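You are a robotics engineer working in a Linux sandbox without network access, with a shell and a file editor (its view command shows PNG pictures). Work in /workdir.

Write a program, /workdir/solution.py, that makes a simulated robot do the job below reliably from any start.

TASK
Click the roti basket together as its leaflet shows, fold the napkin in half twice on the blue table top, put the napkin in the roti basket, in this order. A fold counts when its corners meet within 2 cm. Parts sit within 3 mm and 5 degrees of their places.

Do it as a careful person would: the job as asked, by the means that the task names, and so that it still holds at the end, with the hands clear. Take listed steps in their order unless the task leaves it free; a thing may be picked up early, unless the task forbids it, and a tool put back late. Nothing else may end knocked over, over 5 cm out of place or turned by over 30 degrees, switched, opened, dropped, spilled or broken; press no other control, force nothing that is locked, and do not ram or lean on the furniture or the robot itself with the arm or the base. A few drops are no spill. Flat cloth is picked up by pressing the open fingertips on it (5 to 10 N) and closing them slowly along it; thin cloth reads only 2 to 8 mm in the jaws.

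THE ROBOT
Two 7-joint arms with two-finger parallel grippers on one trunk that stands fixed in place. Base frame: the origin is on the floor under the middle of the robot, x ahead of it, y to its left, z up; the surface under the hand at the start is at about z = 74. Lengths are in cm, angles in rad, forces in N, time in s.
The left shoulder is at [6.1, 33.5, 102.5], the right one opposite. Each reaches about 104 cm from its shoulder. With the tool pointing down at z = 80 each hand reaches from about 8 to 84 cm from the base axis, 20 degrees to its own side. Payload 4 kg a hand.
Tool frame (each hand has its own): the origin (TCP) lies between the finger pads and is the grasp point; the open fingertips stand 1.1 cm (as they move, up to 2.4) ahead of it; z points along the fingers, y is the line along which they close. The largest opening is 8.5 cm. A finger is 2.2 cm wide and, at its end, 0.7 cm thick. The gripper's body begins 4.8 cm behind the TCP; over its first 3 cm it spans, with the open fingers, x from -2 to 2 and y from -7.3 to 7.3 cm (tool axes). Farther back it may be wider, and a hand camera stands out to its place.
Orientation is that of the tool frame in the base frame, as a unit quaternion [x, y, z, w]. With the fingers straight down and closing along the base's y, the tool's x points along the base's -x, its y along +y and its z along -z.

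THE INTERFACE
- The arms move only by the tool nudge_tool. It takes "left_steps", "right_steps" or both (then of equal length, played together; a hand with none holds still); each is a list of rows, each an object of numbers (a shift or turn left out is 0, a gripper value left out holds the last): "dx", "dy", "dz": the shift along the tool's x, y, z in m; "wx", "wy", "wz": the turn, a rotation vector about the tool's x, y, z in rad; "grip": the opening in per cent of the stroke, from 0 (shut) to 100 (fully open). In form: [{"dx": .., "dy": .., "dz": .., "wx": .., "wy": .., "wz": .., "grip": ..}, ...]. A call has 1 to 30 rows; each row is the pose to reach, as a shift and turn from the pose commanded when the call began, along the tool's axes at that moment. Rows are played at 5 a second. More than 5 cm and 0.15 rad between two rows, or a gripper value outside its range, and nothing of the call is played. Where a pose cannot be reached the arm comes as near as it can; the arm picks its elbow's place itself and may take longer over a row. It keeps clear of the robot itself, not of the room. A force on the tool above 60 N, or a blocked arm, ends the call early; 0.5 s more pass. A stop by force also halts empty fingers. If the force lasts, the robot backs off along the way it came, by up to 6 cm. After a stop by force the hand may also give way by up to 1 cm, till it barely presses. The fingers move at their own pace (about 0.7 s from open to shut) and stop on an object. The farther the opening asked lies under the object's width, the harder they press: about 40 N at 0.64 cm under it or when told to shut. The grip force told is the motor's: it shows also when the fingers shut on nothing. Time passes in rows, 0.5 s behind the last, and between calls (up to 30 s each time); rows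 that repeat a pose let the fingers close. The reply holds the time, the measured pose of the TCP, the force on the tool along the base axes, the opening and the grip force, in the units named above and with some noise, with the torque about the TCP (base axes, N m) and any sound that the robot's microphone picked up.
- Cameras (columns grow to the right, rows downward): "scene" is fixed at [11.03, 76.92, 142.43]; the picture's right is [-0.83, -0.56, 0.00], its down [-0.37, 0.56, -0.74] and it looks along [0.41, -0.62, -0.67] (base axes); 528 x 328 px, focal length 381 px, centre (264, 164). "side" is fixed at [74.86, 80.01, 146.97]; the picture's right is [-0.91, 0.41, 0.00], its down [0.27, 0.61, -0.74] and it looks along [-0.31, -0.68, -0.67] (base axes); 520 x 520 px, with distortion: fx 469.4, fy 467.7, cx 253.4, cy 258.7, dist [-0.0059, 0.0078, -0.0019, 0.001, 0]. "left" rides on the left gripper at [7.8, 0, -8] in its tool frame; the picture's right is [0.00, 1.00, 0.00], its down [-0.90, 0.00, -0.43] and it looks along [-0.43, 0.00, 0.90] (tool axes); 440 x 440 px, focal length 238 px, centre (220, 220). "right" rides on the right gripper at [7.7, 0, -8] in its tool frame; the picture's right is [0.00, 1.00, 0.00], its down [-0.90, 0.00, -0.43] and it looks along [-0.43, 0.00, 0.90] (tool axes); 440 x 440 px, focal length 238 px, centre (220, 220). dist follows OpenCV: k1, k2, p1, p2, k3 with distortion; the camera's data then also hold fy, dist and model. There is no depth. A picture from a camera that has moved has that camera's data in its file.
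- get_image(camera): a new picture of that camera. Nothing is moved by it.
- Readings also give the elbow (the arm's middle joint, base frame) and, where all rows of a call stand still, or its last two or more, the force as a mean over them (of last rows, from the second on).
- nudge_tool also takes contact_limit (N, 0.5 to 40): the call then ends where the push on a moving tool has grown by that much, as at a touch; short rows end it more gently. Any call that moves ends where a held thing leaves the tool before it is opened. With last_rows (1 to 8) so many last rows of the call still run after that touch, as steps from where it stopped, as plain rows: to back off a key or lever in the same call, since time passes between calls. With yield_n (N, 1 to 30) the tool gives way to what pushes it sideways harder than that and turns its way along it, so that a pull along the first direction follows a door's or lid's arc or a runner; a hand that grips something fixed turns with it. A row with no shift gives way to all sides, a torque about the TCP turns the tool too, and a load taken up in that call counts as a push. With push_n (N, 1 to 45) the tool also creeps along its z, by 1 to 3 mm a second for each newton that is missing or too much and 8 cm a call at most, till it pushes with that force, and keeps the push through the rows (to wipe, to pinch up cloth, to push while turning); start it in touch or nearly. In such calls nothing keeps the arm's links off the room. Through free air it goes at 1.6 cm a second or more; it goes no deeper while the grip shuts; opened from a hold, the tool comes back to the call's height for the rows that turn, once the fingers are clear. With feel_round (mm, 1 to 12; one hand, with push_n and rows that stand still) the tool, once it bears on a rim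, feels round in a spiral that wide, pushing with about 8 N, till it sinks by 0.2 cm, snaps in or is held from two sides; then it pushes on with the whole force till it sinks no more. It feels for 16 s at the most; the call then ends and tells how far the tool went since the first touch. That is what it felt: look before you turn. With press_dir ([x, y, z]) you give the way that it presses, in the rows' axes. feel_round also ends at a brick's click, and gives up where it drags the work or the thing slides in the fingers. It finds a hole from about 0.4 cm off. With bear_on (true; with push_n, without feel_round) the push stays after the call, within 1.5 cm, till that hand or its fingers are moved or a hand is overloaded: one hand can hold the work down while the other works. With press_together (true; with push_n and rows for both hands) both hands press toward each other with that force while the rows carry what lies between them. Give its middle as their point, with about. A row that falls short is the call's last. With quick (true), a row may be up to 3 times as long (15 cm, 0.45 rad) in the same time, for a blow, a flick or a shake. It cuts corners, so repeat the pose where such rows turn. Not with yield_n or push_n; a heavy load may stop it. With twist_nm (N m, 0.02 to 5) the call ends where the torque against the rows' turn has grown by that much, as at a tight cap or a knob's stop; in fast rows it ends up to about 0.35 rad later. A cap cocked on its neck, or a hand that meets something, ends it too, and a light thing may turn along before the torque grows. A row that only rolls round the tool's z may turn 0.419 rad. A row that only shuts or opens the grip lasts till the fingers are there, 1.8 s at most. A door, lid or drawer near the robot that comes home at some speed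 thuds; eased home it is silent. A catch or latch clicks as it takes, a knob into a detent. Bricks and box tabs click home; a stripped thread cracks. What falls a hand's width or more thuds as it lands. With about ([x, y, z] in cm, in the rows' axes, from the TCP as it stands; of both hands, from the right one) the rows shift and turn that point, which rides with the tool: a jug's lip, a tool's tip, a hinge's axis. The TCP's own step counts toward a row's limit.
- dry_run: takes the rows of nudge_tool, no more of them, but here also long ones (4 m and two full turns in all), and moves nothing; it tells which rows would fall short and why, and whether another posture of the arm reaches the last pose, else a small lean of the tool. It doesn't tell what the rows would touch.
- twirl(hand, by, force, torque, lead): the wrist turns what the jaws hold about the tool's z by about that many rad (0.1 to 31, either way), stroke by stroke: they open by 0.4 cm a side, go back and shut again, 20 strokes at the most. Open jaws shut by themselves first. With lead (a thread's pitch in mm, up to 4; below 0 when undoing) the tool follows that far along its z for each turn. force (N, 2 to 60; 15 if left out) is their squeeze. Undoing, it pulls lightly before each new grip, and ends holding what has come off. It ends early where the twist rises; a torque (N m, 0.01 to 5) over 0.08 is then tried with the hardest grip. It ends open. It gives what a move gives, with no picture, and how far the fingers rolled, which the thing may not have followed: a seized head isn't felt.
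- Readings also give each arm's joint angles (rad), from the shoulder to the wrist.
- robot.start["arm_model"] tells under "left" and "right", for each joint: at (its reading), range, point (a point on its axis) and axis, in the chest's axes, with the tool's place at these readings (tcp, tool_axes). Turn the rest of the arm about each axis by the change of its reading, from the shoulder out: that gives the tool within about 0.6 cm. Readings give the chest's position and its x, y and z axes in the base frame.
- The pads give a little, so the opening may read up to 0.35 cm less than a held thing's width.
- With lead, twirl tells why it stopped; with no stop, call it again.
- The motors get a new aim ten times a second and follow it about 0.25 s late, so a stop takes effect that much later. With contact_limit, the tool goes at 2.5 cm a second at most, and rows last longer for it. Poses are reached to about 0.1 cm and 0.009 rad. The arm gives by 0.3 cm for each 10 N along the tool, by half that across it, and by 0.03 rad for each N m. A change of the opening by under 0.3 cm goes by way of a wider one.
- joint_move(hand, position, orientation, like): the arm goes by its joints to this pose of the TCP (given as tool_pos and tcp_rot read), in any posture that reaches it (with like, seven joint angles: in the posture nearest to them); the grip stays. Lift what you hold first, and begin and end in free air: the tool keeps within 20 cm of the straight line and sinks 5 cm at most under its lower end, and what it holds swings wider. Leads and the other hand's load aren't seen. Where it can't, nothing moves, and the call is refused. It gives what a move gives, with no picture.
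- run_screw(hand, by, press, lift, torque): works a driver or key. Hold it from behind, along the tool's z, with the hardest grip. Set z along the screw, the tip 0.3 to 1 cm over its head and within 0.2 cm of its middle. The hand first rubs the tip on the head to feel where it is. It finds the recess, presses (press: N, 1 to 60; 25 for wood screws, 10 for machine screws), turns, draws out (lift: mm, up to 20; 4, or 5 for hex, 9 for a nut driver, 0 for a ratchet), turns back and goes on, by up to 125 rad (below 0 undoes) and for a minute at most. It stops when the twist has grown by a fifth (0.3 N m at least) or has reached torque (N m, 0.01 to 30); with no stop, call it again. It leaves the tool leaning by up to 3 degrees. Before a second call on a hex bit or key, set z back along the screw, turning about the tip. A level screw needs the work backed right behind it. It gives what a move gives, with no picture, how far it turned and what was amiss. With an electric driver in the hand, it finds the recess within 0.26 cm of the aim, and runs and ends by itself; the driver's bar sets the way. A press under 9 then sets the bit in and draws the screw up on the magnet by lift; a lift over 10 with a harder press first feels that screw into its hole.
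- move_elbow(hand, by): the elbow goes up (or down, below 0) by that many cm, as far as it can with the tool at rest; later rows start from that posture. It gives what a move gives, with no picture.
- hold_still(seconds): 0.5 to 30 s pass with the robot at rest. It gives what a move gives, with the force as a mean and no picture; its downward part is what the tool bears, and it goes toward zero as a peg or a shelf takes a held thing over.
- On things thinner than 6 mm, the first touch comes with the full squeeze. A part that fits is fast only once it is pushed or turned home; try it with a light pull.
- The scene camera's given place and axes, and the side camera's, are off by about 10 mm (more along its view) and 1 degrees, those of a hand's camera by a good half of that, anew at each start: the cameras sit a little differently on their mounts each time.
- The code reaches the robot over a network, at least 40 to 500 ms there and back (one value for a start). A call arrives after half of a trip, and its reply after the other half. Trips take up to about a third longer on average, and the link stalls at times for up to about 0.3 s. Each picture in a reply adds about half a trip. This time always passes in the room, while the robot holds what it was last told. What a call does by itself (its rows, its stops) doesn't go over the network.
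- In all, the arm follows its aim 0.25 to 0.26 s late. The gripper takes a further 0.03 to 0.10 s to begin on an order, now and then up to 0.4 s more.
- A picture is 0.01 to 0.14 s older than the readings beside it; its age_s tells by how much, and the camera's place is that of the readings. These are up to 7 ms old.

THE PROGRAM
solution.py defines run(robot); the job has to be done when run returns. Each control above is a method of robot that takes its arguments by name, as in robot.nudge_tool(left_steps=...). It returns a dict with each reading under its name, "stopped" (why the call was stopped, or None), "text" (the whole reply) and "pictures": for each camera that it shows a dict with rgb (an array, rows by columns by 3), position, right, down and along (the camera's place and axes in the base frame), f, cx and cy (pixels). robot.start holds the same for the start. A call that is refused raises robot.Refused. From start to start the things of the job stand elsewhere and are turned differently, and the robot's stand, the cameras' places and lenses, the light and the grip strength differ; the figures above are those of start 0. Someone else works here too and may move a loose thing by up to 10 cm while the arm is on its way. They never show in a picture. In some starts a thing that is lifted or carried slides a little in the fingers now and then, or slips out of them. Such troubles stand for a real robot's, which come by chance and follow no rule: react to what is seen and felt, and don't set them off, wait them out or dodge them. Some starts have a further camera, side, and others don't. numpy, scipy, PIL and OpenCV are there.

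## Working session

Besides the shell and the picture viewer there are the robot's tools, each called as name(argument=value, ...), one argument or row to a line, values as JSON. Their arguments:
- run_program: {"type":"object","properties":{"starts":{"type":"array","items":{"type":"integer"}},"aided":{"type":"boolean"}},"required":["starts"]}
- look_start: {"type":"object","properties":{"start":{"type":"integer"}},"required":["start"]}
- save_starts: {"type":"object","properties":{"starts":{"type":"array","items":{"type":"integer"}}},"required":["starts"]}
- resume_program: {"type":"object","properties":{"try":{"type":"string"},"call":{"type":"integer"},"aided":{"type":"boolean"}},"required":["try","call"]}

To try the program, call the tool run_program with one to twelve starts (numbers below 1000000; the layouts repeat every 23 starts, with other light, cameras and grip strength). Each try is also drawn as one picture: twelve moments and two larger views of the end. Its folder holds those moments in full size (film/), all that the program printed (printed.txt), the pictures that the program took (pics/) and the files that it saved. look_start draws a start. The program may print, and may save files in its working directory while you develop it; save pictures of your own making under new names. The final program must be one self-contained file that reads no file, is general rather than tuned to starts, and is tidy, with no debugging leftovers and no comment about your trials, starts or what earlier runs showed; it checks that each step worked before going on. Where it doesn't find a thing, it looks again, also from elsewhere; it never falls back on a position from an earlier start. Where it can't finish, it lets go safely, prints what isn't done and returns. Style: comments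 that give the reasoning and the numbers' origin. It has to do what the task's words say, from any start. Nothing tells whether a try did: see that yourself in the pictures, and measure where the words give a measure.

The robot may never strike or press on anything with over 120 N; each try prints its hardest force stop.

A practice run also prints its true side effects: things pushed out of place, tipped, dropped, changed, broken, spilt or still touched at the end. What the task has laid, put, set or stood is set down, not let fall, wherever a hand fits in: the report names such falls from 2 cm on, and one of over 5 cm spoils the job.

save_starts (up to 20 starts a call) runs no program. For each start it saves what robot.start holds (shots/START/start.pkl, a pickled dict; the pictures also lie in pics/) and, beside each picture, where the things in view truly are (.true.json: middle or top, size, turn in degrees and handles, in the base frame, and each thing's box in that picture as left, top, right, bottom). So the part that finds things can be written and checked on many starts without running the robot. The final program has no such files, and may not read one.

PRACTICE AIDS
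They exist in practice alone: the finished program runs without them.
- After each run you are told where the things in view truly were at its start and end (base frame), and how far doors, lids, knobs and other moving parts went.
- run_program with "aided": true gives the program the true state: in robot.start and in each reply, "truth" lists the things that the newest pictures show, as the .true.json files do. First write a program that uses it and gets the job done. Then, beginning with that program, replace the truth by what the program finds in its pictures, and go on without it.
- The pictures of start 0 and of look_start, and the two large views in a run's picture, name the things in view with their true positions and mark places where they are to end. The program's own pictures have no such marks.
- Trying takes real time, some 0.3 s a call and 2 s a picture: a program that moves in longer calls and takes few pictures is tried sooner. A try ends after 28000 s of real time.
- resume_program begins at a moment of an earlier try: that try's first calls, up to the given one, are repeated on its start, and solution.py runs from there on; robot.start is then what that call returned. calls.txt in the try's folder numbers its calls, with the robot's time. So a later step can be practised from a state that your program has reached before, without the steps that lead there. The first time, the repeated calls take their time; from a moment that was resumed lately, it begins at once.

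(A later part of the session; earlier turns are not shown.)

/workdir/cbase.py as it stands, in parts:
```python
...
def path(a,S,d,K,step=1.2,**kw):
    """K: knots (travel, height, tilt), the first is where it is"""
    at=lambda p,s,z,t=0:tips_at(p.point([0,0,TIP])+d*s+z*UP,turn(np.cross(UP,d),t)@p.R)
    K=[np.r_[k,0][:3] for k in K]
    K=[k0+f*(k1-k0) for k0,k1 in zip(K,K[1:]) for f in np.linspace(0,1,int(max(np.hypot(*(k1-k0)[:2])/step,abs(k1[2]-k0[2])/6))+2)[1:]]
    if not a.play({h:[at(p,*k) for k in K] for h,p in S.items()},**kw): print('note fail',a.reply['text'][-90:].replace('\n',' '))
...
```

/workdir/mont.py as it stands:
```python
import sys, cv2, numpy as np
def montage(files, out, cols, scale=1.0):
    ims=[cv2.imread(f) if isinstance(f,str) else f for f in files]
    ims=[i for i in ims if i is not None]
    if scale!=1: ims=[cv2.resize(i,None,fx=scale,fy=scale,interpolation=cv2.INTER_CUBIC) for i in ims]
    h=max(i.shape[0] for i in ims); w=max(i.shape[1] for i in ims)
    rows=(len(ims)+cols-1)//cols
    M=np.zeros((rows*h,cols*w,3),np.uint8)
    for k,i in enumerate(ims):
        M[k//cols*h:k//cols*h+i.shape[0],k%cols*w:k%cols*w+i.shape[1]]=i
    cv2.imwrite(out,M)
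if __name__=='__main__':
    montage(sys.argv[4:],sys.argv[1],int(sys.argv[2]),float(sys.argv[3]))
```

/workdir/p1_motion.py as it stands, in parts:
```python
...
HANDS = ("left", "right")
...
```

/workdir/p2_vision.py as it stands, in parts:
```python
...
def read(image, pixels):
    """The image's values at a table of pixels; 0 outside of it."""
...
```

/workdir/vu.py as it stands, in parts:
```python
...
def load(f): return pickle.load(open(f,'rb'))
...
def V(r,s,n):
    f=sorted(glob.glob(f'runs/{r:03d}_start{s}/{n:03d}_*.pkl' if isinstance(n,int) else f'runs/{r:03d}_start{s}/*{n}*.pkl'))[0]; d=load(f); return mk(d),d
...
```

```bash
cd /workdir; for s in 0 1 2 3 4 5 8 9 10 13 18 19; do echo "## $s"; grep -h '^RES\|^EXP\|FAIL\|again\|== napkin' runs/037_start$s/log.txt | sed 's/np.float64//g; s/stopped in row.*asked.*/STOP/; s/ F \[[^]]*\]//' | cut -c1-150 ; done
```

```text
## 0
RES grid #0 OK short -0.02 true [0.03 0.06 0.1 ] 0 tilt 0
RES grid #0 OK short -0.02 true [ 0.07 -0.15  0.1 ] 0 tilt 0
EXP trim v1 off [ 0.2  -0.01 -0.  ] touch 0.79 snap False true [-0.08  0.21  0.8 ] 0 tilt 0
EXP   -> 0.77 lateral [0.01 0.05] turn [-0.52 -0.19 -0.13] snap False None []
RES trim #0 NO short 0.77 true [-0.09  0.31  0.8 ] 0 tilt 0
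EXP trim v1 off [0. 0. 0.] touch -0.14 snap True 
RES trim #1 OK short -0.14 true [ 0.03 -0.08  0.  ] 0 tilt 0
EXP trim v2 off [ 0.2  -0.01  0.  ] touch 0.90 snap False true [0.05 0.29 0.9 ] -1 tilt 0
    ! r 286.6 [ 67.78 -38.22  80.31] stopped in row 4 (right hand): it sank and bears again, or is held from two sides; the com ['heard: snap']
EXP   -> 0.02 lateral [-0.23  0.07] turn [-0.03  0.25 -0.13] snap True stopped in row 4 (right hand): it sank and bears again, or is held from two sid
RES trim #0 OK short 0.02 true [-0.03  0.08  0.  ] 0 tilt 0
EXP handle v0 off [ 0.12 -0.22  0.  ] touch 1.03 snap False true [-0.04 -0.29  1.2 ] 0 tilt 0
EXP   -> 0.02 lateral [-0.04  0.01] turn [-0.05  0.04  0.07] snap False None []
RES handle #0 OK short -0.11 true [0.03 0.02 0.  ] 0 tilt 0
EXP handle v1 off [-0.19 -0.16  0.  ] touch 1.21 snap False true [-0.27  0.35  1.2 ] 0 tilt 0
EXP   -> 1.18 lateral [-0.02 -0.1 ] turn [0.33 0.01 0.12] snap False None []
RES handle #0 NO short 1.18 true [-0.37  0.34  1.2 ] 0 tilt 0
EXP handle v1 off [0. 0. 0.] touch 1.04 snap False true [-0.24  0.05  1.1 ] 0 tilt 0
EXP   -> 0.93 lateral [ 0.01 -0.13] turn [ 0.12 -0.16  0.12] snap False None []
RES handle #1 NO short 0.93 true [-0.13 -0.03  1.  ] 0 tilt 0
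EXP handle v1 off [0. 0. 0.] touch 0.91 snap False true [-0.03 -0.02  0.9 ] 0 tilt 0
EXP   -> -0.01 lateral [-0.02 -0.02] turn [ 0.1   0.1  -0.15] snap True None []
RES handle #2 OK short -0.01 true [-0.13 -0.03  0.  ] 0 tilt 0
== napkin [56.25 12.63 74.1 ] [ 57.85 -17.52  74.1 ] err [-0.15  0.03  0.  ] [ 0.05  0.13 -0.05]
    self.fold_again(crease, self.fold_once(crease))
FAIL 't'
## 1
RES grid #0 OK short -0.04 true [ 0.04 -0.17  0.1 ] 0 tilt 0
RES grid #0 OK short -0.03 true [-0.05 -0.03  0.1 ] 0 tilt 0
EXP trim v2 off [-0.2  -0.02  0.  ] touch 0.90 snap False true [ 0.07 -0.3   0.9 ] 0 tilt 0
    ! r 255.5 [ 45.46 -46.46  80.3 ] stopped in row 4 (right hand): it sank and bears again, or is held from two sides; the com ['heard: snap']
EXP   -> -0.02 lateral [ 0.04 -0.05] turn [-0.21  0.32 -0.13] snap True stopped in row 4 (right hand): it sank and bears again, or is held from two si
RES trim #0 OK short -0.02 true [-0.01 -0.09  0.  ] 0 tilt 0
EXP trim v0 off [-0.2  -0.02 -0.  ] touch 0.86 snap False true [-0.01 -0.21  0.9 ] 0 tilt 0
EXP   -> 0.90 lateral [0.06 0.02] turn [0.03 0.   0.24] snap False STOP
RES trim #0 NO short 0.90 true [-0.11 -0.2   0.9 ] 0 tilt 0
EXP trim v0 off [0. 0. 0.] touch -0.05 snap True 
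RES trim #1 OK short -0.05 true [-0.09  0.    0.  ] 0 tilt 0
EXP handle v1 off [-0.24 -0.08  0.  ] touch 0.96 snap False true [-0.03 -0.02  1.  ] 1 tilt 0
EXP   -> 0.01 lateral [ 0.04 -0.01] turn [ 0.07 -0.39  0.19] snap True None []
RES handle #0 OK short 0.01 true [-0.03 -0.02  0.  ] 1 tilt 0
EXP handle v2 off [0.19 0.17 0.  ] touch 1.14 snap False true [ 0.46 -0.23  1.3 ] 0 tilt 1
    ! r 382.0 [ 67.12 -42.7   83.05] stopped in row 4 (right hand): it sank and bears again, or is held from two sides; the com []
EXP   -> -0.17 lateral [-0.16  0.46] turn [-0.18 -0.5   0.3 ] snap False stopped in row 4 (right hand): it sank and bears again, or is held from two s
RES handle #0 NO short -1.15 true [ 1.7  -0.47 -1.  ] 1 tilt 6
EXP handle v2 off [0. 0. 0.] touch 0.87 snap False true [0.12 0.01 0.9 ] 0 tilt 0
    ! r 402.3 [ 66.27 -44.15  83.01] stopped in row 4 (right hand): it sank and bears again, or is held from two sides; the com ['heard: snap']
EXP   -> -0.04 lateral [ 0.09 -0.05] turn [-0.19 -1.    0.27] snap True stopped in row 4 (right hand): it sank and bears again, or is held from two si
RES handle #2 OK short -0.04 true [ 0.02 -0.    0.  ] 0 tilt 0
== napkin [62.69  1.96 74.1 ] [ 64.39 -28.14  74.1 ] err [ 0.04  0.06 -0.05] [ 0.49 -0.04 -0.85]
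    self.fold_again(crease, self.fold_once(crease))
FAIL 't'
## 2
RES grid #0 OK short -0.00 true [0.04 0.03 0.  ] 0 tilt 0
RES grid #0 OK short -0.02 true [0.05 0.07 0.1 ] 0 tilt 0
EXP trim v0 off [-0.2   0.02  0.  ] touch 0.80 snap False true [0.1  0.22 0.9 ] 0 tilt 0
EXP   -> 0.79 lateral [0.03 0.1 ] turn [ 0.06 -0.12  0.01] snap False STOP
RES trim #0 NO short 0.79 true [-0.    0.21  0.8 ] 0 tilt 0
EXP trim v0 off [0. 0. 0.] touch 0.00 snap False 
RES trim #1 OK short -0.10 true [0.02 0.01 0.  ] 0 tilt 0
EXP trim v1 off [ 0.2  -0.01  0.  ] touch 0.69 snap False true [-0.11 -0.12  0.8 ] 0 tilt 1
EXP   -> -0.09 lateral [0.05 0.05] turn [-0.2  -0.15  0.02] snap True None []
RES trim #0 OK short -0.09 true [-0.02 -0.01  0.  ] 0 tilt 0
EXP handle v2 off [ 0.09 -0.23  0.  ] touch 1.03 snap False true [0.15 0.2  1.1 ] 1 tilt 0
    ! l 313.8 [ 63.27 -29.38  83.14] stopped in row 4 (left hand): it sank and bears again, or is held from two sides; the comm ['heard: snap']
EXP   -> -0.07 lateral [ 0.09 -0.17] turn [ 0.62 -0.11 -0.07] snap True stopped in row 4 (left hand): it sank and bears again, or is held from two sid
RES handle #0 OK short -0.07 true [-0.03 -0.02 -0.  ] 1 tilt 0
EXP handle v0 off [ 0.13 -0.21  0.  ] touch 1.16 snap False true [0.41 0.17 1.2 ] 0 tilt 0
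EXP   -> 1.15 lateral [-0.12 -0.03] turn [0.02 0.05 0.28] snap False STOP
RES handle #0 NO short 1.15 true [0.32 0.06 1.2 ] 0 tilt 0
EXP handle v0 off [0. 0. 0.] touch 0.97 snap False true [0.03 0.02 1.  ] 0 tilt 0
EXP   -> 0.09 lateral [-0.   -0.02] turn [-0.26  0.13  0.26] snap False None []
RES handle #1 OK short -0.02 true [ 0.13  0.03 -0.  ] 0 tilt 0
== napkin [54.92 17.51 74.1 ] [ 56.47 -12.79  74.1 ] err [-0.13  0.01  0.  ] [-0.08 -0.04 -0.05]
    self.fold_again(crease, self.fold_once(crease))
FAIL 't'
## 3
RES grid #0 OK short 0.01 true [ 0.   -0.05  0.1 ] 0 tilt 0
RES grid #0 OK short -0.02 true [-0.03  0.14  0.1 ] 0 tilt 0
EXP trim v1 off [ 0.19 -0.05 -0.  ] touch 0.82 snap False true [0.05 0.16 0.8 ] 0 tilt 0
EXP   -> 0.81 lateral [ 0.08 -0.03] turn [ 0.02  0.23 -0.23] snap False None []
RES trim #0 NO short 0.81 true [0.02 0.25 0.8 ] 0 tilt 0
EXP trim v1 off [0. 0. 0.] touch 0.01 snap True 
RES trim #1 OK short 0.01 true [ 0.01 -0.06  0.  ] 0 tilt 0
EXP trim v2 off [ 0.19 -0.06  0.  ] touch 0.85 snap False true [0.06 0.19 0.9 ] 0 tilt 0
    ! r 370.5 [ 72.97 -34.13  80.49] stopped in row 4 (right hand): it sank and bears again, or is held from two sides; the com ['heard: snap']
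EXP   -> -0.06 lateral [-0.25  0.06] turn [0.31 0.09 0.19] snap True stopped in row 4 (right hand): it sank and bears again, or is held from two sides
RES trim #0 OK short -0.06 true [ 0.02 -0.03  0.  ] 0 tilt 0
EXP handle v0 off [0.24 0.08 0.  ] touch 0.82 snap False true [-0.04  0.08  0.9 ] 1 tilt 0
EXP   -> 0.08 lateral [0.03 0.04] turn [ 0.36 -0.08  0.26] snap False None []
RES handle #0 OK short -0.05 true [-0.04  0.08 -0.  ] 0 tilt 0
EXP handle v1 off [-0.12  0.22  0.  ] touch 0.92 snap False true [-0.06 -0.09  1.  ] 0 tilt 0
EXP   -> -0.00 lateral [-0.02 -0.09] turn [-0.06  0.29 -0.07] snap True None []
RES handle #0 OK short -0.00 true [ 0.03  0.02 -0.  ] 0 tilt 0
== napkin [61.37 22.57 74.1 ] [62.67 -7.73 74.1 ] err [-0.03 -0.03  0.  ] [-0.13 -0.08 -0.05]
    self.fold_again(crease, self.fold_once(crease))
FAIL 't'
## 4
RES grid #0 OK short 0.01 true [ 0.1  -0.05  0.  ] 0 tilt 0
it slipped out of the fingers; looking again
it slipped out of the fingers; looking again
RES grid #0 OK short -0.03 true [0.   0.15 0.1 ] 1 tilt 0
EXP trim v2 off [-0.2   0.01 -0.  ] touch 0.84 snap False true [ 0.   -0.23  0.8 ] 0 tilt 0
    ! r 275.4 [ 60.13 -39.62  80.45] stopped in row 4 (right hand): it sank and bears again, or is held from two sides; the com ['heard: snap']
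EXP   -> -0.04 lateral [ 0.05 -0.04] turn [ 0.26  0.2  -0.06] snap True stopped in row 4 (right hand): it sank and bears again, or is held from two si
RES trim #0 OK short -0.04 true [ 0.   -0.03  0.  ] 0 tilt 0
EXP trim v0 off [ 0.2  0.  -0. ] touch 0.81 snap False true [-0.2   0.23  0.8 ] 0 tilt 0
EXP   -> 0.81 lateral [0.07 0.15] turn [ 0.04 -0.01 -0.05] snap False STOP
RES trim #0 NO short 0.81 true [-0.1   0.23  0.8 ] 0 tilt 0
EXP trim v0 off [0. 0. 0.] touch 0.01 snap True 
RES trim #1 OK short 0.01 true [ 0.    0.03 -0.1 ] 0 tilt 0
EXP handle v1 off [-0.25 -0.05  0.  ] touch 1.39 snap False true [0.3  0.26 1.5 ] 1 tilt 4
EXP   -> 1.36 lateral [-0.03 -0.  ] turn [ 0.07 -0.43  0.28] snap False None []
RES handle #0 NO short 1.36 true [0.3  0.26 1.4 ] 1 tilt 4
EXP handle v1 off [0. 0. 0.] touch 1.34 snap False true [ 0.34 -0.04  1.4 ] 1 tilt 3
EXP   -> 1.30 lateral [0.02 0.04] turn [-0.14 -0.86  0.08] snap False None []
RES handle #1 NO short 1.30 true [ 0.34 -0.04  1.4 ] 1 tilt 3
EXP handle v1 off [0. 0. 0.] touch 1.38 snap False true [ 0.34 -0.04  1.4 ] 1 tilt 4
EXP   -> 1.32 lateral [0.14 0.03] turn [ 0.3  -0.84  0.17] snap False None []
RES handle #2 NO short 1.32 true [ 0.35 -0.14  1.4 ] 1 tilt 3
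EXP handle v1 off [0. 0. 0.] touch 1.38 snap False true [0.32 0.06 1.4 ] 1 tilt 3
EXP   -> 1.32 lateral [0.06 0.03] turn [-0.03 -0.7  -0.41] snap False None []
RES handle #3 NO short 1.32 true [ 0.34 -0.04  1.4 ] 1 tilt 3
EXP handle v1 off [0. 0. 0.] touch 1.32 snap False true [ 0.34 -0.04  1.4 ] 1 tilt 3
EXP   -> 1.26 lateral [0.03 0.08] turn [-0.2  -1.08 -0.01] snap False None []
RES handle #4 NO short 1.26 true [ 0.34 -0.04  1.3 ] 1 tilt 2
EXP handle v1 off [0. 0. 0.] touch 1.35 snap False true [ 0.34 -0.04  1.4 ] 1 tilt 4
EXP   -> 1.30 lateral [0.09 0.02] turn [ 0.06 -0.42  0.05] snap False None []
RES handle #5 NO short 1.30 true [ 0.34 -0.04  1.4 ] 1 tilt 3
EXP handle v1 off [0. 0. 0.] touch 1.38 snap False true [0.32 0.06 1.4 ] 1 tilt 3
EXP   -> 1.32 lateral [-0.01  0.09] turn [-0.04 -0.68 -0.1 ] snap False None []
RES handle #6 NO short 1.32 true [0.32 0.06 1.3 ] 1 tilt 2
EXP handle v1 off [0. 0. 0.] touch 1.32 snap False true [ 0.24 -0.05  1.4 ] 1 tilt 3
EXP   -> 1.25 lateral [0.07 0.03] turn [ 0.18 -1.11  0.03] snap False None []
RES handle #7 NO short 1.25 true [ 0.24 -0.05  1.3 ] 1 tilt 2
FAIL a handle does not go into its place
== napkin [51.47  7.6  74.1 ] [ 52.72 -22.65  74.1 ] err [0.02 0.05 0.  ] [-0.08  0.05 -0.05]
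    self.fold_again(crease, self.fold_once(crease))
FAIL 't'
## 5
RES grid #0 OK short -0.01 true [-0.13  0.07  0.1 ] 0 tilt 0
RES grid #0 OK short -0.02 true [-0.06 -0.2   0.1 ] 0 tilt 0
EXP trim v0 off [-0.2   0.02 -0.  ] touch -0.03 snap False 
RES trim #0 OK short -0.14 true [-0.02  0.07  0.  ] 0 tilt 0
EXP trim v1 off [ 0.2  -0.02 -0.  ] touch 0.71 snap False true [0.08 0.24 0.9 ] 0 tilt 0
EXP   -> 0.69 lateral [ 0.04 -0.02] turn [-0.06 -0.11  0.21] snap False None []
RES trim #0 NO short 0.69 true [0.06 0.34 0.8 ] 0 tilt 0
EXP trim v1 off [0. 0. 0.] touch -0.05 snap False 
RES trim #1 OK short -0.14 true [0.01 0.03 0.  ] 0 tilt 0
FAIL the left hand did not get there: the pose is out of reach
    self.fold_again(crease, self.fold_once(crease))
FAIL the left hand did not get there: the pose is out of reach
## 8
the fingers missed a grid; looking again
RES grid #0 OK short -0.02 true [ 0.   -0.05  0.  ] 0 tilt 0
RES grid #0 OK short 0.07 true [ 0.   -0.05  0.1 ] 0 tilt 0
EXP trim v0 off [-0.2  0.  -0. ] touch 0.79 snap False true [ 0.2  -0.33  0.8 ] -1 tilt 0
EXP   -> 0.77 lateral [0.1  0.01] turn [-0.46  0.24 -0.13] snap False STOP
RES trim #0 NO short 0.77 true [ 0.2  -0.23  0.8 ] -1 tilt 0
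EXP trim v0 off [0. 0. 0.] touch -0.07 snap True 
RES trim #1 OK short -0.07 true [ 0.   -0.03 -0.1 ] 0 tilt 0
EXP trim v1 off [-0.2 -0.   0. ] touch -0.01 snap True 
RES trim #0 OK short -0.01 true [ 0.   -0.07  0.  ] 0 tilt 0
EXP handle v2 off [-0.04  0.25  0.  ] touch 1.22 snap False true [0.42 0.07 1.2 ] 0 tilt 0
    ! r 375.7 [ 65.93 -36.09  83.14] stopped in row 4 (right hand): it sank and bears again, or is held from two sides; the com ['heard: snap']
EXP   -> -0.00 lateral [ 0.07 -0.17] turn [-0.82 -0.24  0.23] snap True stopped in row 4 (right hand): it sank and bears again, or is held from two si
RES handle #0 OK short -0.00 true [-0.06 -0.09 -0.1 ] 0 tilt 0
EXP handle v0 off [0.25 0.03 0.  ] touch 0.98 snap False true [ 0.09 -0.11  1.  ] 0 tilt 0
EXP   -> 0.10 lateral [0.09 0.04] turn [0.22 0.07 0.28] snap False None []
RES handle #0 OK short 0.00 true [ 0.07 -0.01  0.  ] 0 tilt 0
== napkin [54.43  9.01 74.1 ] [ 56.63 -21.09  74.1 ] err [-0.22  0.01  0.  ] [-0.22  0.11 -0.05]
    self.fold_again(crease, self.fold_once(crease))
FAIL 't'
## 9
RES grid #0 OK short -0.00 true [-0.08 -0.17  0.  ] 0 tilt 0
RES grid #0 OK short -0.02 true [-0.05  0.11  0.1 ] 0 tilt 0
EXP trim v1 off [-0.19 -0.07  0.  ] touch 0.85 snap False true [-0.02 -0.25  0.8 ] 0 tilt 0
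EXP   -> 0.83 lateral [-0.01  0.01] turn [0.29 0.23 0.15] snap False None []
RES trim #0 NO short 0.83 true [-0.02 -0.25  0.8 ] 0 tilt 0
EXP trim v1 off [0. 0. 0.] touch -0.02 snap True 
RES trim #1 OK short -0.02 true [-0.01  0.06  0.  ] 0 tilt 0
EXP trim v2 off [-0.19 -0.07 -0.  ] touch 0.73 snap False true [ 0.01 -0.06  0.9 ] 0 tilt 0
    ! r 273.9 [ 74.63 -36.2   80.48] stopped in row 4 (right hand): it sank and bears again, or is held from two sides; the com ['heard: snap']
EXP   -> -0.19 lateral [ 0.06 -0.07] turn [-0.25  0.38  0.18] snap True stopped in row 4 (right hand): it sank and bears again, or is held from two si
RES trim #0 OK short -0.19 true [0.04 0.03 0.  ] 0 tilt 0
EXP handle v0 off [-0.19 -0.16  0.  ] touch 0.96 snap False true [0.01 0.12 1.  ] 0 tilt 0
EXP   -> 0.01 lateral [-0.05 -0.01] turn [-0.19 -0.14  0.07] snap True None []
RES handle #0 OK short 0.01 true [-0.07  0.01  0.  ] 0 tilt 0
EXP handle v1 off [-0.12  0.22  0.  ] touch 0.95 snap False true [0.16 0.1  1.  ] 0 tilt 1
EXP   -> 0.01 lateral [-0.05 -0.06] turn [ 0.25 -0.11 -0.17] snap True None []
RES handle #0 OK short 0.01 true [ 0.07 -0.01  0.  ] 0 tilt 0
== napkin [61.5   7.51 74.1 ] [ 62.7  -22.74  74.1 ] err [ 0.05 -0.09  0.  ] [-0.1  -0.09 -0.05]
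    self.fold_again(crease, self.fold_once(crease))
FAIL 't'
## 10
RES grid #0 OK short -0.00 true [-0.09  0.15  0.1 ] 0 tilt 0
RES grid #0 OK short 0.12 true [-0.11 -0.15  0.  ] 0 tilt 0
EXP trim v2 off [-0.2   0.01 -0.  ] touch -0.05 snap False 
RES trim #0 OK short -0.18 true [-0.02 -0.07  0.  ] 0 tilt 0
EXP trim v0 off [-0.2  0.   0. ] touch 0.88 snap False true [0.12 0.17 0.9 ] 0 tilt 1
EXP   -> 0.80 lateral [0.06 0.01] turn [0.22 0.16 0.25] snap False STOP
RES trim #0 NO short 0.80 true [0.02 0.17 0.9 ] 0 tilt 0
EXP trim v0 off [0. 0. 0.] touch -0.04 snap True 
RES trim #1 OK short -0.04 true [ 0.02  0.07 -0.1 ] 0 tilt 0
EXP handle v1 off [0.25 0.04 0.  ] touch 1.15 snap False true [-0.16  0.26  1.2 ] 0 tilt 0
EXP   -> 0.70 lateral [-0.08 -0.01] turn [-0.24 -0.31  0.04] snap False None []
RES handle #0 NO short 0.70 true [-0.03 -0.02  0.7 ] 0 tilt 0
EXP handle v1 off [0. 0. 0.] touch 0.05 snap True 
RES handle #1 OK short 0.05 true [ 0.16 -0.02  0.  ] -1 tilt 0
EXP handle v2 off [-0.01  0.25  0.  ] touch 0.15 snap False 
RES handle #0 OK short 0.02 true [ 0.03  0.02 -0.  ] 1 tilt 0
== napkin [46.32 12.61 74.1 ] [ 47.82 -17.64  74.1 ] err [-0.08  0.01  0.  ] [ 0.02  0.01 -0.05]
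    self.fold_again(crease, self.fold_once(crease))
FAIL 't'
## 13
RES grid #0 OK short -0.04 true [ 0.1  -0.15  0.  ] 0 tilt 0
RES grid #0 OK short 0.15 true [0.   0.15 0.1 ] 0 tilt 0
EXP trim v2 off [ 0.2  0.  -0. ] touch 0.85 snap False true [0.   0.23 0.9 ] 0 tilt 0
    ! r 247.1 [ 51.52 -43.05  80.32] stopped in row 4 (right hand): it sank and bears again, or is held from two sides; the com []
EXP   -> -0.06 lateral [-0.18  0.29] turn [ 0.14  0.2  -0.12] snap False stopped in row 4 (right hand): it sank and bears again, or is held from two s
RES trim #0 NO short -0.09 true [-0.2   0.03 -0.1 ] 0 tilt 0
EXP trim v2 off [0. 0. 0.] touch 0.21 snap True 
RES trim #1 OK short 0.21 true [0.1  0.03 0.  ] 0 tilt 0
EXP trim v0 off [ 0.2 -0.   0. ] touch 0.77 snap False true [0.   0.27 0.9 ] 0 tilt 0
EXP   -> 0.76 lateral [ 0.11 -0.  ] turn [ 0.07  0.06 -0.03] snap False STOP
RES trim #0 NO short 0.76 true [-0.1   0.37  0.9 ] 0 tilt 0
EXP trim v0 off [0. 0. 0.] touch -0.03 snap False 
RES trim #1 OK short -0.14 true [0.   0.07 0.  ] 0 tilt 0
EXP handle v1 off [-0.14 -0.21  0.  ] touch 1.45 snap False true [-0.27  0.35  1.3 ] -1 tilt 1
EXP   -> 1.41 lateral [-0.02 -0.05] turn [-0.19  0.21  0.01] snap False None []
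RES handle #0 NO short 1.41 true [-0.26  0.25  1.2 ] -1 tilt 0
EXP handle v1 off [0. 0. 0.] touch 1.17 snap False true [0.06 0.09 1.  ] -1 tilt 1
EXP   -> 0.34 lateral [ 0.04 -0.  ] turn [ 0.   -0.02 -0.04] snap False None []
RES handle #1 OK short 0.22 true [ 0.07 -0.01  0.  ] -1 tilt 0
EXP handle v2 off [0.16 0.19 0.  ] touch 1.22 snap False true [ 0.25 -0.15  1.2 ] 0 tilt 0
    ! r 458.8 [ 71.   -43.09  82.93] stopped in row 4 (right hand): it sank and bears again, or is held from two sides; the com ['heard: snap']
EXP   -> -0.08 lateral [-0.28 -0.17] turn [-0.62  0.02 -0.1 ] snap True stopped in row 4 (right hand): it sank and bears again, or is held from two si
RES handle #0 OK short -0.08 true [-0.06 -0.09  0.  ] 0 tilt 0
== napkin [61.49  2.63 74.1 ] [ 62.74 -27.57  74.1 ] err [0.04 0.03 0.  ] [-0.06  0.08 -0.05]
    self.fold_again(crease, self.fold_once(crease))
FAIL 't'
## 18
RES grid #0 OK short 0.00 true [-0.07 -0.21  0.  ] 0 tilt 0
RES grid #0 OK short -0.01 true [0.08 0.11 0.  ] 0 tilt 0
EXP trim v1 off [0.03 0.2  0.  ] touch 0.02 snap True 
RES trim #0 OK short 0.02 true [-0.02  0.07 -0.1 ] 0 tilt 0
EXP trim v2 off [ 0.03  0.2  -0.  ] touch 0.85 snap False true [-0.02  0.23  0.9 ] 0 tilt 0
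    ! r 218.6 [ 48.68 -55.24  80.43] stopped in row 4 (right hand): it sank and bears again, or is held from two sides; the com ['heard: snap']
EXP   -> -0.04 lateral [-0.08 -0.09] turn [ 0.03 -0.38 -0.03] snap True stopped in row 4 (right hand): it sank and bears again, or is held from two si
RES trim #0 OK short -0.04 true [0.1  0.05 0.  ] 0 tilt 0
EXP handle v0 off [ 0.24 -0.06  0.  ] touch 0.98 snap False true [-0.13 -0.03  1.1 ] 0 tilt 0
EXP   -> 0.92 lateral [-0.19 -0.02] turn [ 0.    0.13 -0.08] snap False STOP
RES handle #0 NO short 0.92 true [-0.13 -0.03  1.  ] 0 tilt 1
EXP handle v0 off [0. 0. 0.] touch 0.95 snap False true [-0.14  0.06  1.  ] -1 tilt 0
EXP   -> 0.02 lateral [ 0.01 -0.  ] turn [-0.05 -0.12  0.03] snap True None []
RES handle #1 OK short 0.02 true [ 0.07 -0.01  0.  ] -1 tilt 0
EXP handle v1 off [ 0.16 -0.19  0.  ] touch 0.95 snap False true [ 0.04 -0.08  1.  ] 0 tilt 0
EXP   -> 0.50 lateral [-0.18  0.03] turn [ 0.27  0.07 -0.07] snap False None []
RES handle #0 NO short 0.50 true [ 0.04 -0.08  0.6 ] 0 tilt 1
EXP handle v1 off [0. 0. 0.] touch 0.92 snap False true [-0.06 -0.09  1.  ] 0 tilt 0
EXP   -> 0.44 lateral [-0.14 -0.26] turn [0.14 0.16 0.06] snap False None []
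RES handle #1 NO short 0.44 true [-0.17 -0.    0.5 ] 0 tilt 0
EXP handle v1 off [0. 0. 0.] touch 0.85 snap False true [-0.07  0.01  1.  ] 0 tilt 0
EXP   -> 0.27 lateral [ 0.19 -0.06] turn [-0.2   0.05 -0.02] snap False None []
RES handle #2 OK short -0.11 true [0.03 0.02 0.  ] 0 tilt 0
== napkin [46.31  7.5  74.1 ] [ 47.66 -22.8   74.1 ] err [-0.14 -0.05  0.  ] [-0.14 -0.1  -0.05]
    self.fold_again(crease, self.fold_once(crease))
FAIL 't'
## 19
RES grid #0 OK short -0.02 true [ 0.09 -0.05  0.1 ] 0 tilt 0
RES grid #0 OK short -0.07 true [-0.09  0.05  0.  ] 0 tilt 0
EXP trim v1 off [0. 0. 0.] touch 0.05 snap False 
RES trim #1 OK short -0.04 true [-0.08 -0.03  0.  ] 0 tilt 0
EXP trim v2 off [ 0.2  -0.01 -0.  ] touch 0.83 snap False true [0.17 0.13 0.9 ] 0 tilt 0
    ! r 234.0 [ 47.33 -40.07  80.48] stopped in row 4 (right hand): it sank and bears again, or is held from two sides; the com ['heard: snap']
EXP   -> -0.05 lateral [-0.34  0.03] turn [-0.18  0.67 -0.06] snap True stopped in row 4 (right hand): it sank and bears again, or is held from two si
RES trim #0 OK short -0.05 true [ 0.   -0.07  0.  ] -1 tilt 0
EXP handle v0 off [0.14 0.21 0.  ] touch 1.20 snap False true [ 0.53 -0.02  1.3 ] 1 tilt 1
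EXP   -> 1.13 lateral [-0.    0.15] turn [-0.26 -0.34  0.33] snap False STOP
RES handle #0 NO short 1.13 true [ 0.63 -0.    1.2 ] 1 tilt 1
EXP handle v0 off [0. 0. 0.] touch 0.92 snap False true [ 0.14 -0.06  1.  ] 1 tilt 0
EXP   -> 0.86 lateral [ 0.08 -0.04] turn [ 0.01 -0.3   0.14] snap False STOP
RES handle #1 NO short 0.86 true [ 0.14 -0.06  1.  ] 1 tilt 1
EXP handle v0 off [0. 0. 0.] touch 1.02 snap False true [ 0.24 -0.05  1.1 ] 1 tilt 1
EXP   -> -0.03 lateral [-0.04 -0.03] turn [-0.03  0.    0.01] snap True None []
RES handle #2 OK short -0.03 true [ 0.05 -0.06  0.1 ] 0 tilt 2
EXP handle v1 off [ 0.18 -0.17  0.  ] touch 1.33 snap False true [-0.1  -0.35  1.3 ] 0 tilt 1
EXP   -> 1.27 lateral [ 0.12 -0.04] turn [0.22 0.26 0.08] snap False None []
RES handle #0 NO short 1.27 true [-0.2  -0.36  1.2 ] 0 tilt 0
EXP handle v1 off [0. 0. 0.] touch 0.20 snap False 
RES handle #1 OK short 0.05 true [ 0.15  0.05 -0.  ] 0 tilt 0
== napkin [56.43  7.74 74.1 ] [ 57.58 -22.61  74.1 ] err [-0.02  0.19  0.  ] [-0.22  0.09 -0.05]
    self.fold_again(crease, self.fold_once(crease))
FAIL 't'
```

```bash
cd /workdir && W=190 ./L 037 4 | sed -n '/== handle/,$p' | grep -v 'EXP\|! r' | head -24; W=220 ./L 037 5 | sed -n '/== handle/,$p' | head -22; W=170 ./L 037 4 | grep -B3 -A3 'left the' | head -20;  W=170 ./L 037 8 | head -20 | tail -12; W=170 ./L 037 19 | grep -A12 '== trim' | head -16
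```

```text
== handle right t 340 cost  1.25 at [62.9 21.7]    0 lean x 35 y -0 cam  180->  83 to [ 64.5 -38.4  82.1]  -97 
   063 refine handle sup 0.70 moved 0.28 err [ 0.21  0.01 -0.01] 0.1 tilt 0.0/0
   064 refine handle sup 0.81 moved 0.12 err [0.1  0.03 0.05] -0.1 tilt 0.1/0
   065 pick handle sup 0.65 moved 0.05 err [0.08 0.06 0.09] -0.7 tilt 1.1/1
   grip 1.01 39.5
   066 held [0.75, 0.76, 0.38, 0.34, 0.74, 0.62] change [ 0.03 -0.02  0.07 -0.02  0.26  0.03] err [ 0.24 -0.01  0.04] -0.4 tilt 0.8/5
   066 refine basket sup 0.85 moved 0.11 err [-0.05  0.18  0.07] -0.2 tilt 0.0/0
   067 confirm basket sup 0.90 moved 0.05 err [-0.02  0.14  0.07] 0.4 tilt 0.1/0
RES handle #0 NO short 1.36 F [-0.4, -0.6, 5.3] true [0.3  0.26 1.4 ] 1 tilt 4
   070 held [0.75, 0.76, 0.78, 0.38, 0.52, 0.75, 0.64] change [-0.03 -0.    0.02  0.01  0.57 -0.01] err [ 0.26 -0.01 -0.03] -0.8 tilt 1.5/5
   070 refine basket sup 0.83 moved 0.02 err [-0.03  0.18  0.07] -0.1 tilt 0.1/0
   071 confirm basket sup 0.91 moved 0.05 err [-0.04  0.13  0.07] 0.3 tilt 0.1/0
RES handle #1 NO short 1.30 F [-0.3, 0.4, 5.7] true [ 0.34 -0.04  1.4 ] 1 tilt 3
   074 held [0.73, 0.74, 0.77, 0.31, 0.6, 0.76, 0.61] change [ 0.   -0.    0.01 -0.02 -0.07 -0.02] err [0.25 0.04 0.03] -0.8 tilt 1.3/5
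   074 refine basket sup 0.83 moved 0.04 err [-0.04  0.22  0.07] -0.2 tilt 0.1/0
   075 confirm basket sup 0.83 moved 0.06 err [-0.02  0.15  0.08] 0.3 tilt 0.1/0
RES handle #2 NO short 1.32 F [0.7, 0.5, 5.2] true [ 0.35 -0.14  1.4 ] 1 tilt 3
   078 held [0.67, 0.78, 0.77, 0.39, 0.39, 0.76, 0.72] change [-0.01  0.    0.01 -0.03  0.19  0.02] err [ 0.26 -0.04 -0.03] -0.7 tilt 1.3/5
   078 refine basket sup 0.77 moved 0.09 err [-0.01  0.17  0.07] -0.1 tilt 0.0/0
   079 confirm basket sup 0.91 moved 0.04 err [0.02 0.15 0.06] 0.2 tilt 0.1/0
RES handle #3 NO short 1.32 F [-0.1, 1.1, 4.7] true [ 0.34 -0.04  1.4 ] 1 tilt 3
   082 held [0.72, 0.72, 0.76, 0.43, 0.37, 0.73, 0.76] change [-0.01  0.   -0.01 -0.09  0.01  0.02] err [ 0.19  0.02 -0.02] -0.7 tilt 1.1/4
   082 refine basket sup 0.79 moved 0.10 err [-0.03  0.2   0.08] -0.1 tilt 0.0/0
   083 confirm basket sup 0.62 moved 0.08 err [-0.02  0.12  0.09] 0.5 tilt 0.1/0
== handle left  t 279 cost  1.53 at [63.1 37.2]    3 lean x 14 y 25 cam   -3->-103 to [ 61.3 -27.2  82.1]  -97 
   050 refine handle sup 0.62 moved 0.52 err [ 0.04 -0.1   0.06] 0.0 tilt 0.0/0
   051 refine handle sup 0.62 moved 0.10 err [-0.05 -0.1   0.03] 0.1 tilt 0.0/0
   052 pick handle sup 0.66 moved 0.13 err [-0.01 -0.13 -0.07] -0.1 tilt 2.4/2
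   grip 0.99 32.0
    ! l 301.6 [62.27  7.11 89.71] F [-0.5, -0.4, 0.2]  ['left hand out of reach, approached as far as the arm can: row 13 (row 13: joint 1 at its end (1 is at the shoulder); short by 1.1 cm and 0.0']
         ~~^^
                                                                                                                              ~~~~~~~~~^^^^^^^^^
<run_path>.Trouble: the left hand did not get there: the pose is out of reach
FAIL the left hand did not get there: the pose is out of reach
    ! l 308.4 [62.29  7.29 80.06] F [1.2, -1.0, -0.1] S 6 (left hand):  by as much as was asked; the commanded pose now lies on the
    ! l 310.9 [60.98  7.11 82.12] F [-0.4, 0.3, 1.1]  ['left hand out of reach, approached as far as the arm can: row 3 (row 3: joint 1 at its end (1 is at the shoulder); short by 1.4 cm and 0.0 r']
    ! l 312.3 [59.95  6.93 84.1 ] F [-0.6, 0.3, 0.5]  ['left hand out of reach, approached as far as the arm can: row 1 (row 1: joint 1 at its end (1 is at the shoulder); short by 1.2 cm and 0.0 r']
    ! l 313.2 [59.58  7.01 84.92] F [-0.2, 1.6, 0.6]  ['left hand out of reach, approached as far as the arm can: row 1 (row 1: joint 1 at its end (1 is at the shoulder); short by 2.9 cm and 0.0 r']
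the left hand did not get there: the pose is out of reach
    ! l 314.1 [58.42  7.02 86.96] F [0.0, -0.7, 0.4]  ['left hand out of reach, approached as far as the arm can: row 1 (row 1: joint 1 at its end (1 is at the shoulder); short by 1.2 cm and 0.0 r']
    ! l 315.2 [56.95  6.79 90.22] F [0.4, -0.6, 0.9]  ['left hand out of reach, approached as far as the arm can: row 2 (row 2: joint 1 at its end (1 is at the shoulder); short by 1.1 cm and 0.0 r']
         ~~^^
                                                                                                                                                         ~~~~~~^^^^^^^^^^^^^^^^^^
                            ~~~~~~~~~~~~~~^^^^^^^^
                                                            ~^^^^^^^^^^^^^^
                       ~~~^^^^^^
   026 refine grid sup 0.97 moved 0.05 err [-0.02 -0.    0.01] 0.1 tilt 0.1/0
   027 pick grid sup 0.97 moved 0.13 err [ 0.   -0.03 -0.06] 0.1 tilt 0.1/0
   grip 0.39 35.9
    ! r 164.0 [47.58 -8.18 84.34] F [2.2, -1.4, -0.2] S 12 (right hand): the held thing left the tool; the commanded pose is now th
it slipped out of the fingers; looking again
   028 sight basket [(1.62, [50.2, -39.5], 90), (1.03, [49.6, -60.0], 90)]
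   028 sight grid
--
   032 refine grid sup 0.78 moved 0.06 err [-0.02 -0.04  0.01] 0.2 tilt 0.1/0
   033 pick grid sup 0.72 moved 0.07 err [-0.04 -0.1   0.01] 0.2 tilt 0.1/0
   grip 0.41 35.8
    ! r 197.9 [47.18 -1.84 79.73] F [0.0, 0.2, -0.2] S 12 (right hand): the held thing left the tool; the commanded pose is now th
it slipped out of the fingers; looking again
   034 sight basket [(1.64, [50.2, -39.5], 90)]
   034 sight grid
   014 sight grid
   014 sight trim [(2.0, [39.6, -34.7], 95), (1.99, [81.0, -35.6], 75)]
   015 sight leaflet [(1.0, [78.0, -4.5], 93), (0.58, [52.2, 9.0], 3)]
   015 sight basket
   015 sight napkin [(0.92, [56.4, -6.3], 3)]
   015 sight holder [(0.94, [68.0, 30.1], 0)]
   015 sight grid [(1.6, [51.9, 19.1], 0), (1.55, [46.5, 36.4], 81)]
   015 sight trim
== grid   right t 74 cost  0.54 at [51.9 19.1]    0 lean x 12 y  0 cam    0->   1 to [ 55.3 -42.9  75.2]    1 
   016 refine grid sup 1.00 moved 0.03 err [-0.08  0.1   0.02] -0.0 tilt 0.0/0
   017 refine grid sup 0.47 moved 0.18 err [-10.16   1.35   0.  ] 0.2 tilt 0.0/0
   grip 0.0 26.8
== trim   right t 177 cost  0.02 at [ 42.7 -36.4]   89 lean x -0 y -0 cam   89->  89 to [ 67.6 -41.   79.1]   89 
   031 refine trim sup 1.00 moved 0.00 err [-0.11  0.12  0.05] -0.6 tilt 0.0/0
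   032 refine trim sup 1.00 moved 0.02 err [-0.09  0.12  0.06] -0.6 tilt 0.0/0
   033 pick trim sup 0.91 moved 0.02 err [-0.18  0.03 -0.05] -0.8 tilt 0.1/0
   grip 1.18 21.7
   034 held [0.88, 0.87, 0.62, 0.61, 0.88, 0.87] change [ 0.01  0.02 -0.01  0.23  0.1   0.1 ] err [-0.14  0.06  0.04] 0.2 tilt 0.1/0
   034 refine basket sup 0.39 moved 0.28 err [0.4  0.02 0.03] -0.2 tilt 0.0/0
   035 refine basket sup 0.63 moved 0.03 err [-0.18  0.27  0.08] -0.4 tilt 0.1/0
   036 held [0.88, 0.87, 0.87, 0.62, 0.61, 0.87, 0.87] change [-0.    0.   -0.   -0.01  0.01  0.02] err [-0.15  0.08  0.  ] 0.2 tilt 0.1/0
   036 refine basket sup 0.54 moved 0.27 err [-0.24  0.01  0.  ] -0.2 tilt 0.1/0
   037 confirm basket sup 0.75 moved 0.05 err [-0.2   0.03 -0.01] -0.1 tilt 0.1/0
    ! r 204.1 [ 67.69 -40.51  80.47] F [0.0, 0.2, 1.3] S 11 (right hand):  by as much as was asked; the commanded pose now lies on t
EXP trim v1 off [0. 0. 0.] touch 0.05 snap False 
--
== trim   right t 208 cost  1.76 at [ 58.8 -25.3]  173 lean x 10 y -1 cam   -7-> -91 to [ 47.4 -40.1  79. ]   89 
   039 refine trim sup 1.00 moved 0.01 err [0.04 0.07 0.04] 0.2 tilt 0.0/0
```

```bash
cd /workdir && python - <<'E'
exec(open('vu.py').read())
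st=load('shots/5/start.pkl'); m=st['arm_model']
for h in HANDS: print(h,m[h]['range'])
for n in (49,50,51,52):
    v,d=V(37,5,n); L=d['last']; print(n,L['left_tool_pos'],L['left_joint angles'],L['left_elbow'])
import collections
S=collections.defaultdict(list)
for f in glob.glob('runs/037_start*/log.txt'):
    for l in open(f):
        w=l.split()
        if len(w)>4 and w[3]=='sup': 
            tag=glob.glob(os.path.dirname(f)+'/'+w[0]+'_*.pkl')[0].split('_')[-2]
            S[w[1],w[2],tag].append(float(w[4]))
for k,v in sorted(S.items()): print(k,len(v),sorted(v)[:8],np.median(v))
E
grep -h '== handle' runs/037_start*/log.txt | cut -c1-120; ls runs/037_start5/film; python mont.py v/a.png 2 1.3 runs/037_start5/film/10* runs/037_start5/film/11*
```

```text
left [[-3.05433, 3.05433], [-2.19911, 2.19911], [-3.05433, 3.05433], [0.03491, 2.53073], [-3.05433, 3.05433], [-2.04204, 2.04204], [-3.05433, 3.05433]]
right [[-3.05433, 3.05433], [-2.19911, 2.19911], [-3.05433, 3.05433], [0.03491, 2.53073], [-3.05433, 3.05433], [-2.04204, 2.04204], [-3.05433, 3.05433]]
49 [26.81, 45.91, 105.99] [0.922, -0.464, 0.969, 1.972, 0.382, 1.452, -0.93] [-4.35, 47.96, 140.62]
50 [60.52, 33.23, 87.19] [2.834, -0.846, 2.243, 1.676, 1.262, 1.237, -1.075] [36.39, 41.04, 130.63]
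51 [62.44, 35.5, 82.5] [2.806, -0.934, 2.285, 1.689, 1.386, 1.157, -1.084] [38.23, 42.58, 127.66]
52 [62.63, 36.04, 80.56] [2.813, -0.963, 2.32, 1.696, 1.421, 1.126, -1.11] [38.95, 42.67, 126.81]
('confirm', 'basket', 'insert') 75 [0.41, 0.48, 0.5, 0.51, 0.59, 0.62, 0.62, 0.62] 0.85
('pick', 'grid', 'pick') 39 [0.69, 0.71, 0.72, 0.92, 0.92, 0.93, 0.94, 0.94] 0.96
('pick', 'handle', 'pick') 22 [0.42, 0.48, 0.5, 0.54, 0.58, 0.59, 0.62, 0.63] 0.655
('pick', 'trim', 'pick') 24 [0.71, 0.73, 0.87, 0.88, 0.89, 0.9, 0.91, 0.91] 0.945
('refine', 'basket', 'approach') 24 [0.64, 0.7, 0.71, 0.8, 0.82, 0.87, 0.88, 0.89] 0.925
('refine', 'basket', 'basket') 12 [0.64, 0.71, 0.78, 0.84, 0.85, 0.86, 0.91, 0.91] 0.885
('refine', 'basket', 'insert') 127 [0.08, 0.39, 0.47, 0.5, 0.54, 0.56, 0.57, 0.58] 0.79
('refine', 'grid', 'approach') 80 [0.47, 0.74, 0.74, 0.75, 0.77, 0.77, 0.78, 0.84] 0.97
('refine', 'handle', 'approach') 44 [0.5, 0.51, 0.53, 0.54, 0.56, 0.57, 0.58, 0.61] 0.675
('refine', 'trim', 'approach') 56 [0.86, 0.91, 0.93, 0.93, 0.93, 0.93, 0.95, 0.95] 1.0
== handle right t 319 cost  1.82 at [67.6 26.6]    0 lean x 25 y 23 cam  169->  72 to [ 65.4 -33.7  82.1]  -97 
== handle left  t 360 cost  1.15 at [67.6 33.6]    0 lean x 15 y 14 cam   -4->-101 to [ 43.7 -31.2  82.2]  -97 
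== handle right t 316 cost  1.05 at [67.7 16.9]    0 lean x 35 y -0 cam  180->  83 to [ 45.7 -41.8  82.1]  -97 
== handle right t 348 cost  1.56 at [67.7 23.9]    0 lean x 35 y 12 cam  170->  73 to [ 67.4 -44.3  82.1]  -97 
== handle right t 311 cost  1.33 at [57.9 26.6]    0 lean x 25 y 14 cam  173->  76 to [ 63.3 -33.5  82.2]  -97 
== handle left  t 359 cost  1.14 at [57.9 33.6]    0 lean x 15 y 14 cam   -4->-101 to [ 41.9 -30.9  82.1]  -97 
== handle right t 370 cost  1.35 at [73.1 16.8]    0 lean x 25 y 23 cam  -11->  72 to [ 50.  -40.8  82.2]   83 
== handle right t 421 cost  1.83 at [73.1 23.8]    0 lean x 35 y 20 cam  164->  66 to [ 71.5 -43.8  82. ]  -98 
== handle right t 242 cost  0.96 at [58.1 21.9]    0 lean x 15 y 14 cam   -4->  79 to [ 42.9 -36.2  82.1]   83 
== handle right t 282 cost  1.54 at [58.1 28.9]    0 lean x 25 y 14 cam  173->  76 to [ 64.6 -38.6  82.1]  -97 
== handle right t 260 cost  1.46 at [67.9 21.8]    0 lean x 35 y 12 cam  170->  73 to [ 66.8 -37.6  82.1]  -97 
== handle left  t 307 cost  1.47 at [67.9 28.8]    0 lean x 15 y 24 cam   -6->-103 to [ 45.3 -34.8  82.1]  -97 
== handle left  t 282 cost  1.69 at [67.8 26.8]    0 lean x 15 y 34 cam   -9->-105 to [ 63.9 -29.4  82.1]  -97 
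== handle left  t 316 cost  0.68 at [67.8 33.8]    0 lean x 15 y  0 cam    0-> -97 to [ 42.1 -26.6  82.1]  -97 
== handle left  t 401 cost  2.66 at [72.7 36.6]    0 lean x 25 y 31 cam  -15->-112 to [ 68.5 -32.8  82. ]  -97 
== handle left  t 444 cost  1.13 at [72.7 43.6]    0 lean x 15 y 14 cam   -4->-101 to [ 46.7 -30.1  82.1]  -97 
== handle right t 340 cost  1.25 at [62.9 21.7]    0 lean x 35 y -0 cam  180->  83 to [ 64.5 -38.4  82.1]  -97 
== handle left  t 279 cost  1.53 at [63.1 37.2]    3 lean x 14 y 25 cam   -3->-103 to [ 61.3 -27.2  82.1]  -97 
== handle right t 344 cost  1.81 at [68.  26.6]    0 lean x 25 y 23 cam  169->  72 to [ 66.3 -36.7  82.1]  -97 
== handle left  t 378 cost  1.34 at [68.  33.6]    0 lean x 15 y 14 cam   -4->-101 to [ 44.7 -34.   82.1]  -97 
== handle right t 300 cost  1.80 at [72.8 21.7]    0 lean x 35 y 12 cam  170->  72 to [ 70.2 -38.3  82.2]  -98 
== handle left  t 332 cost  1.59 at [72.8 28.7]    0 lean x 15 y 24 cam   -6->-104 to [ 48.6 -35.3  82.1]  -97 
00_0s.png
01_26s.png
02_46s.png
03_68s.png
04_93s.png
05_114s.png
06_145s.png
07_175s.png
08_208s.png
09_249s.png
10_293s.png
11_319s.png
```

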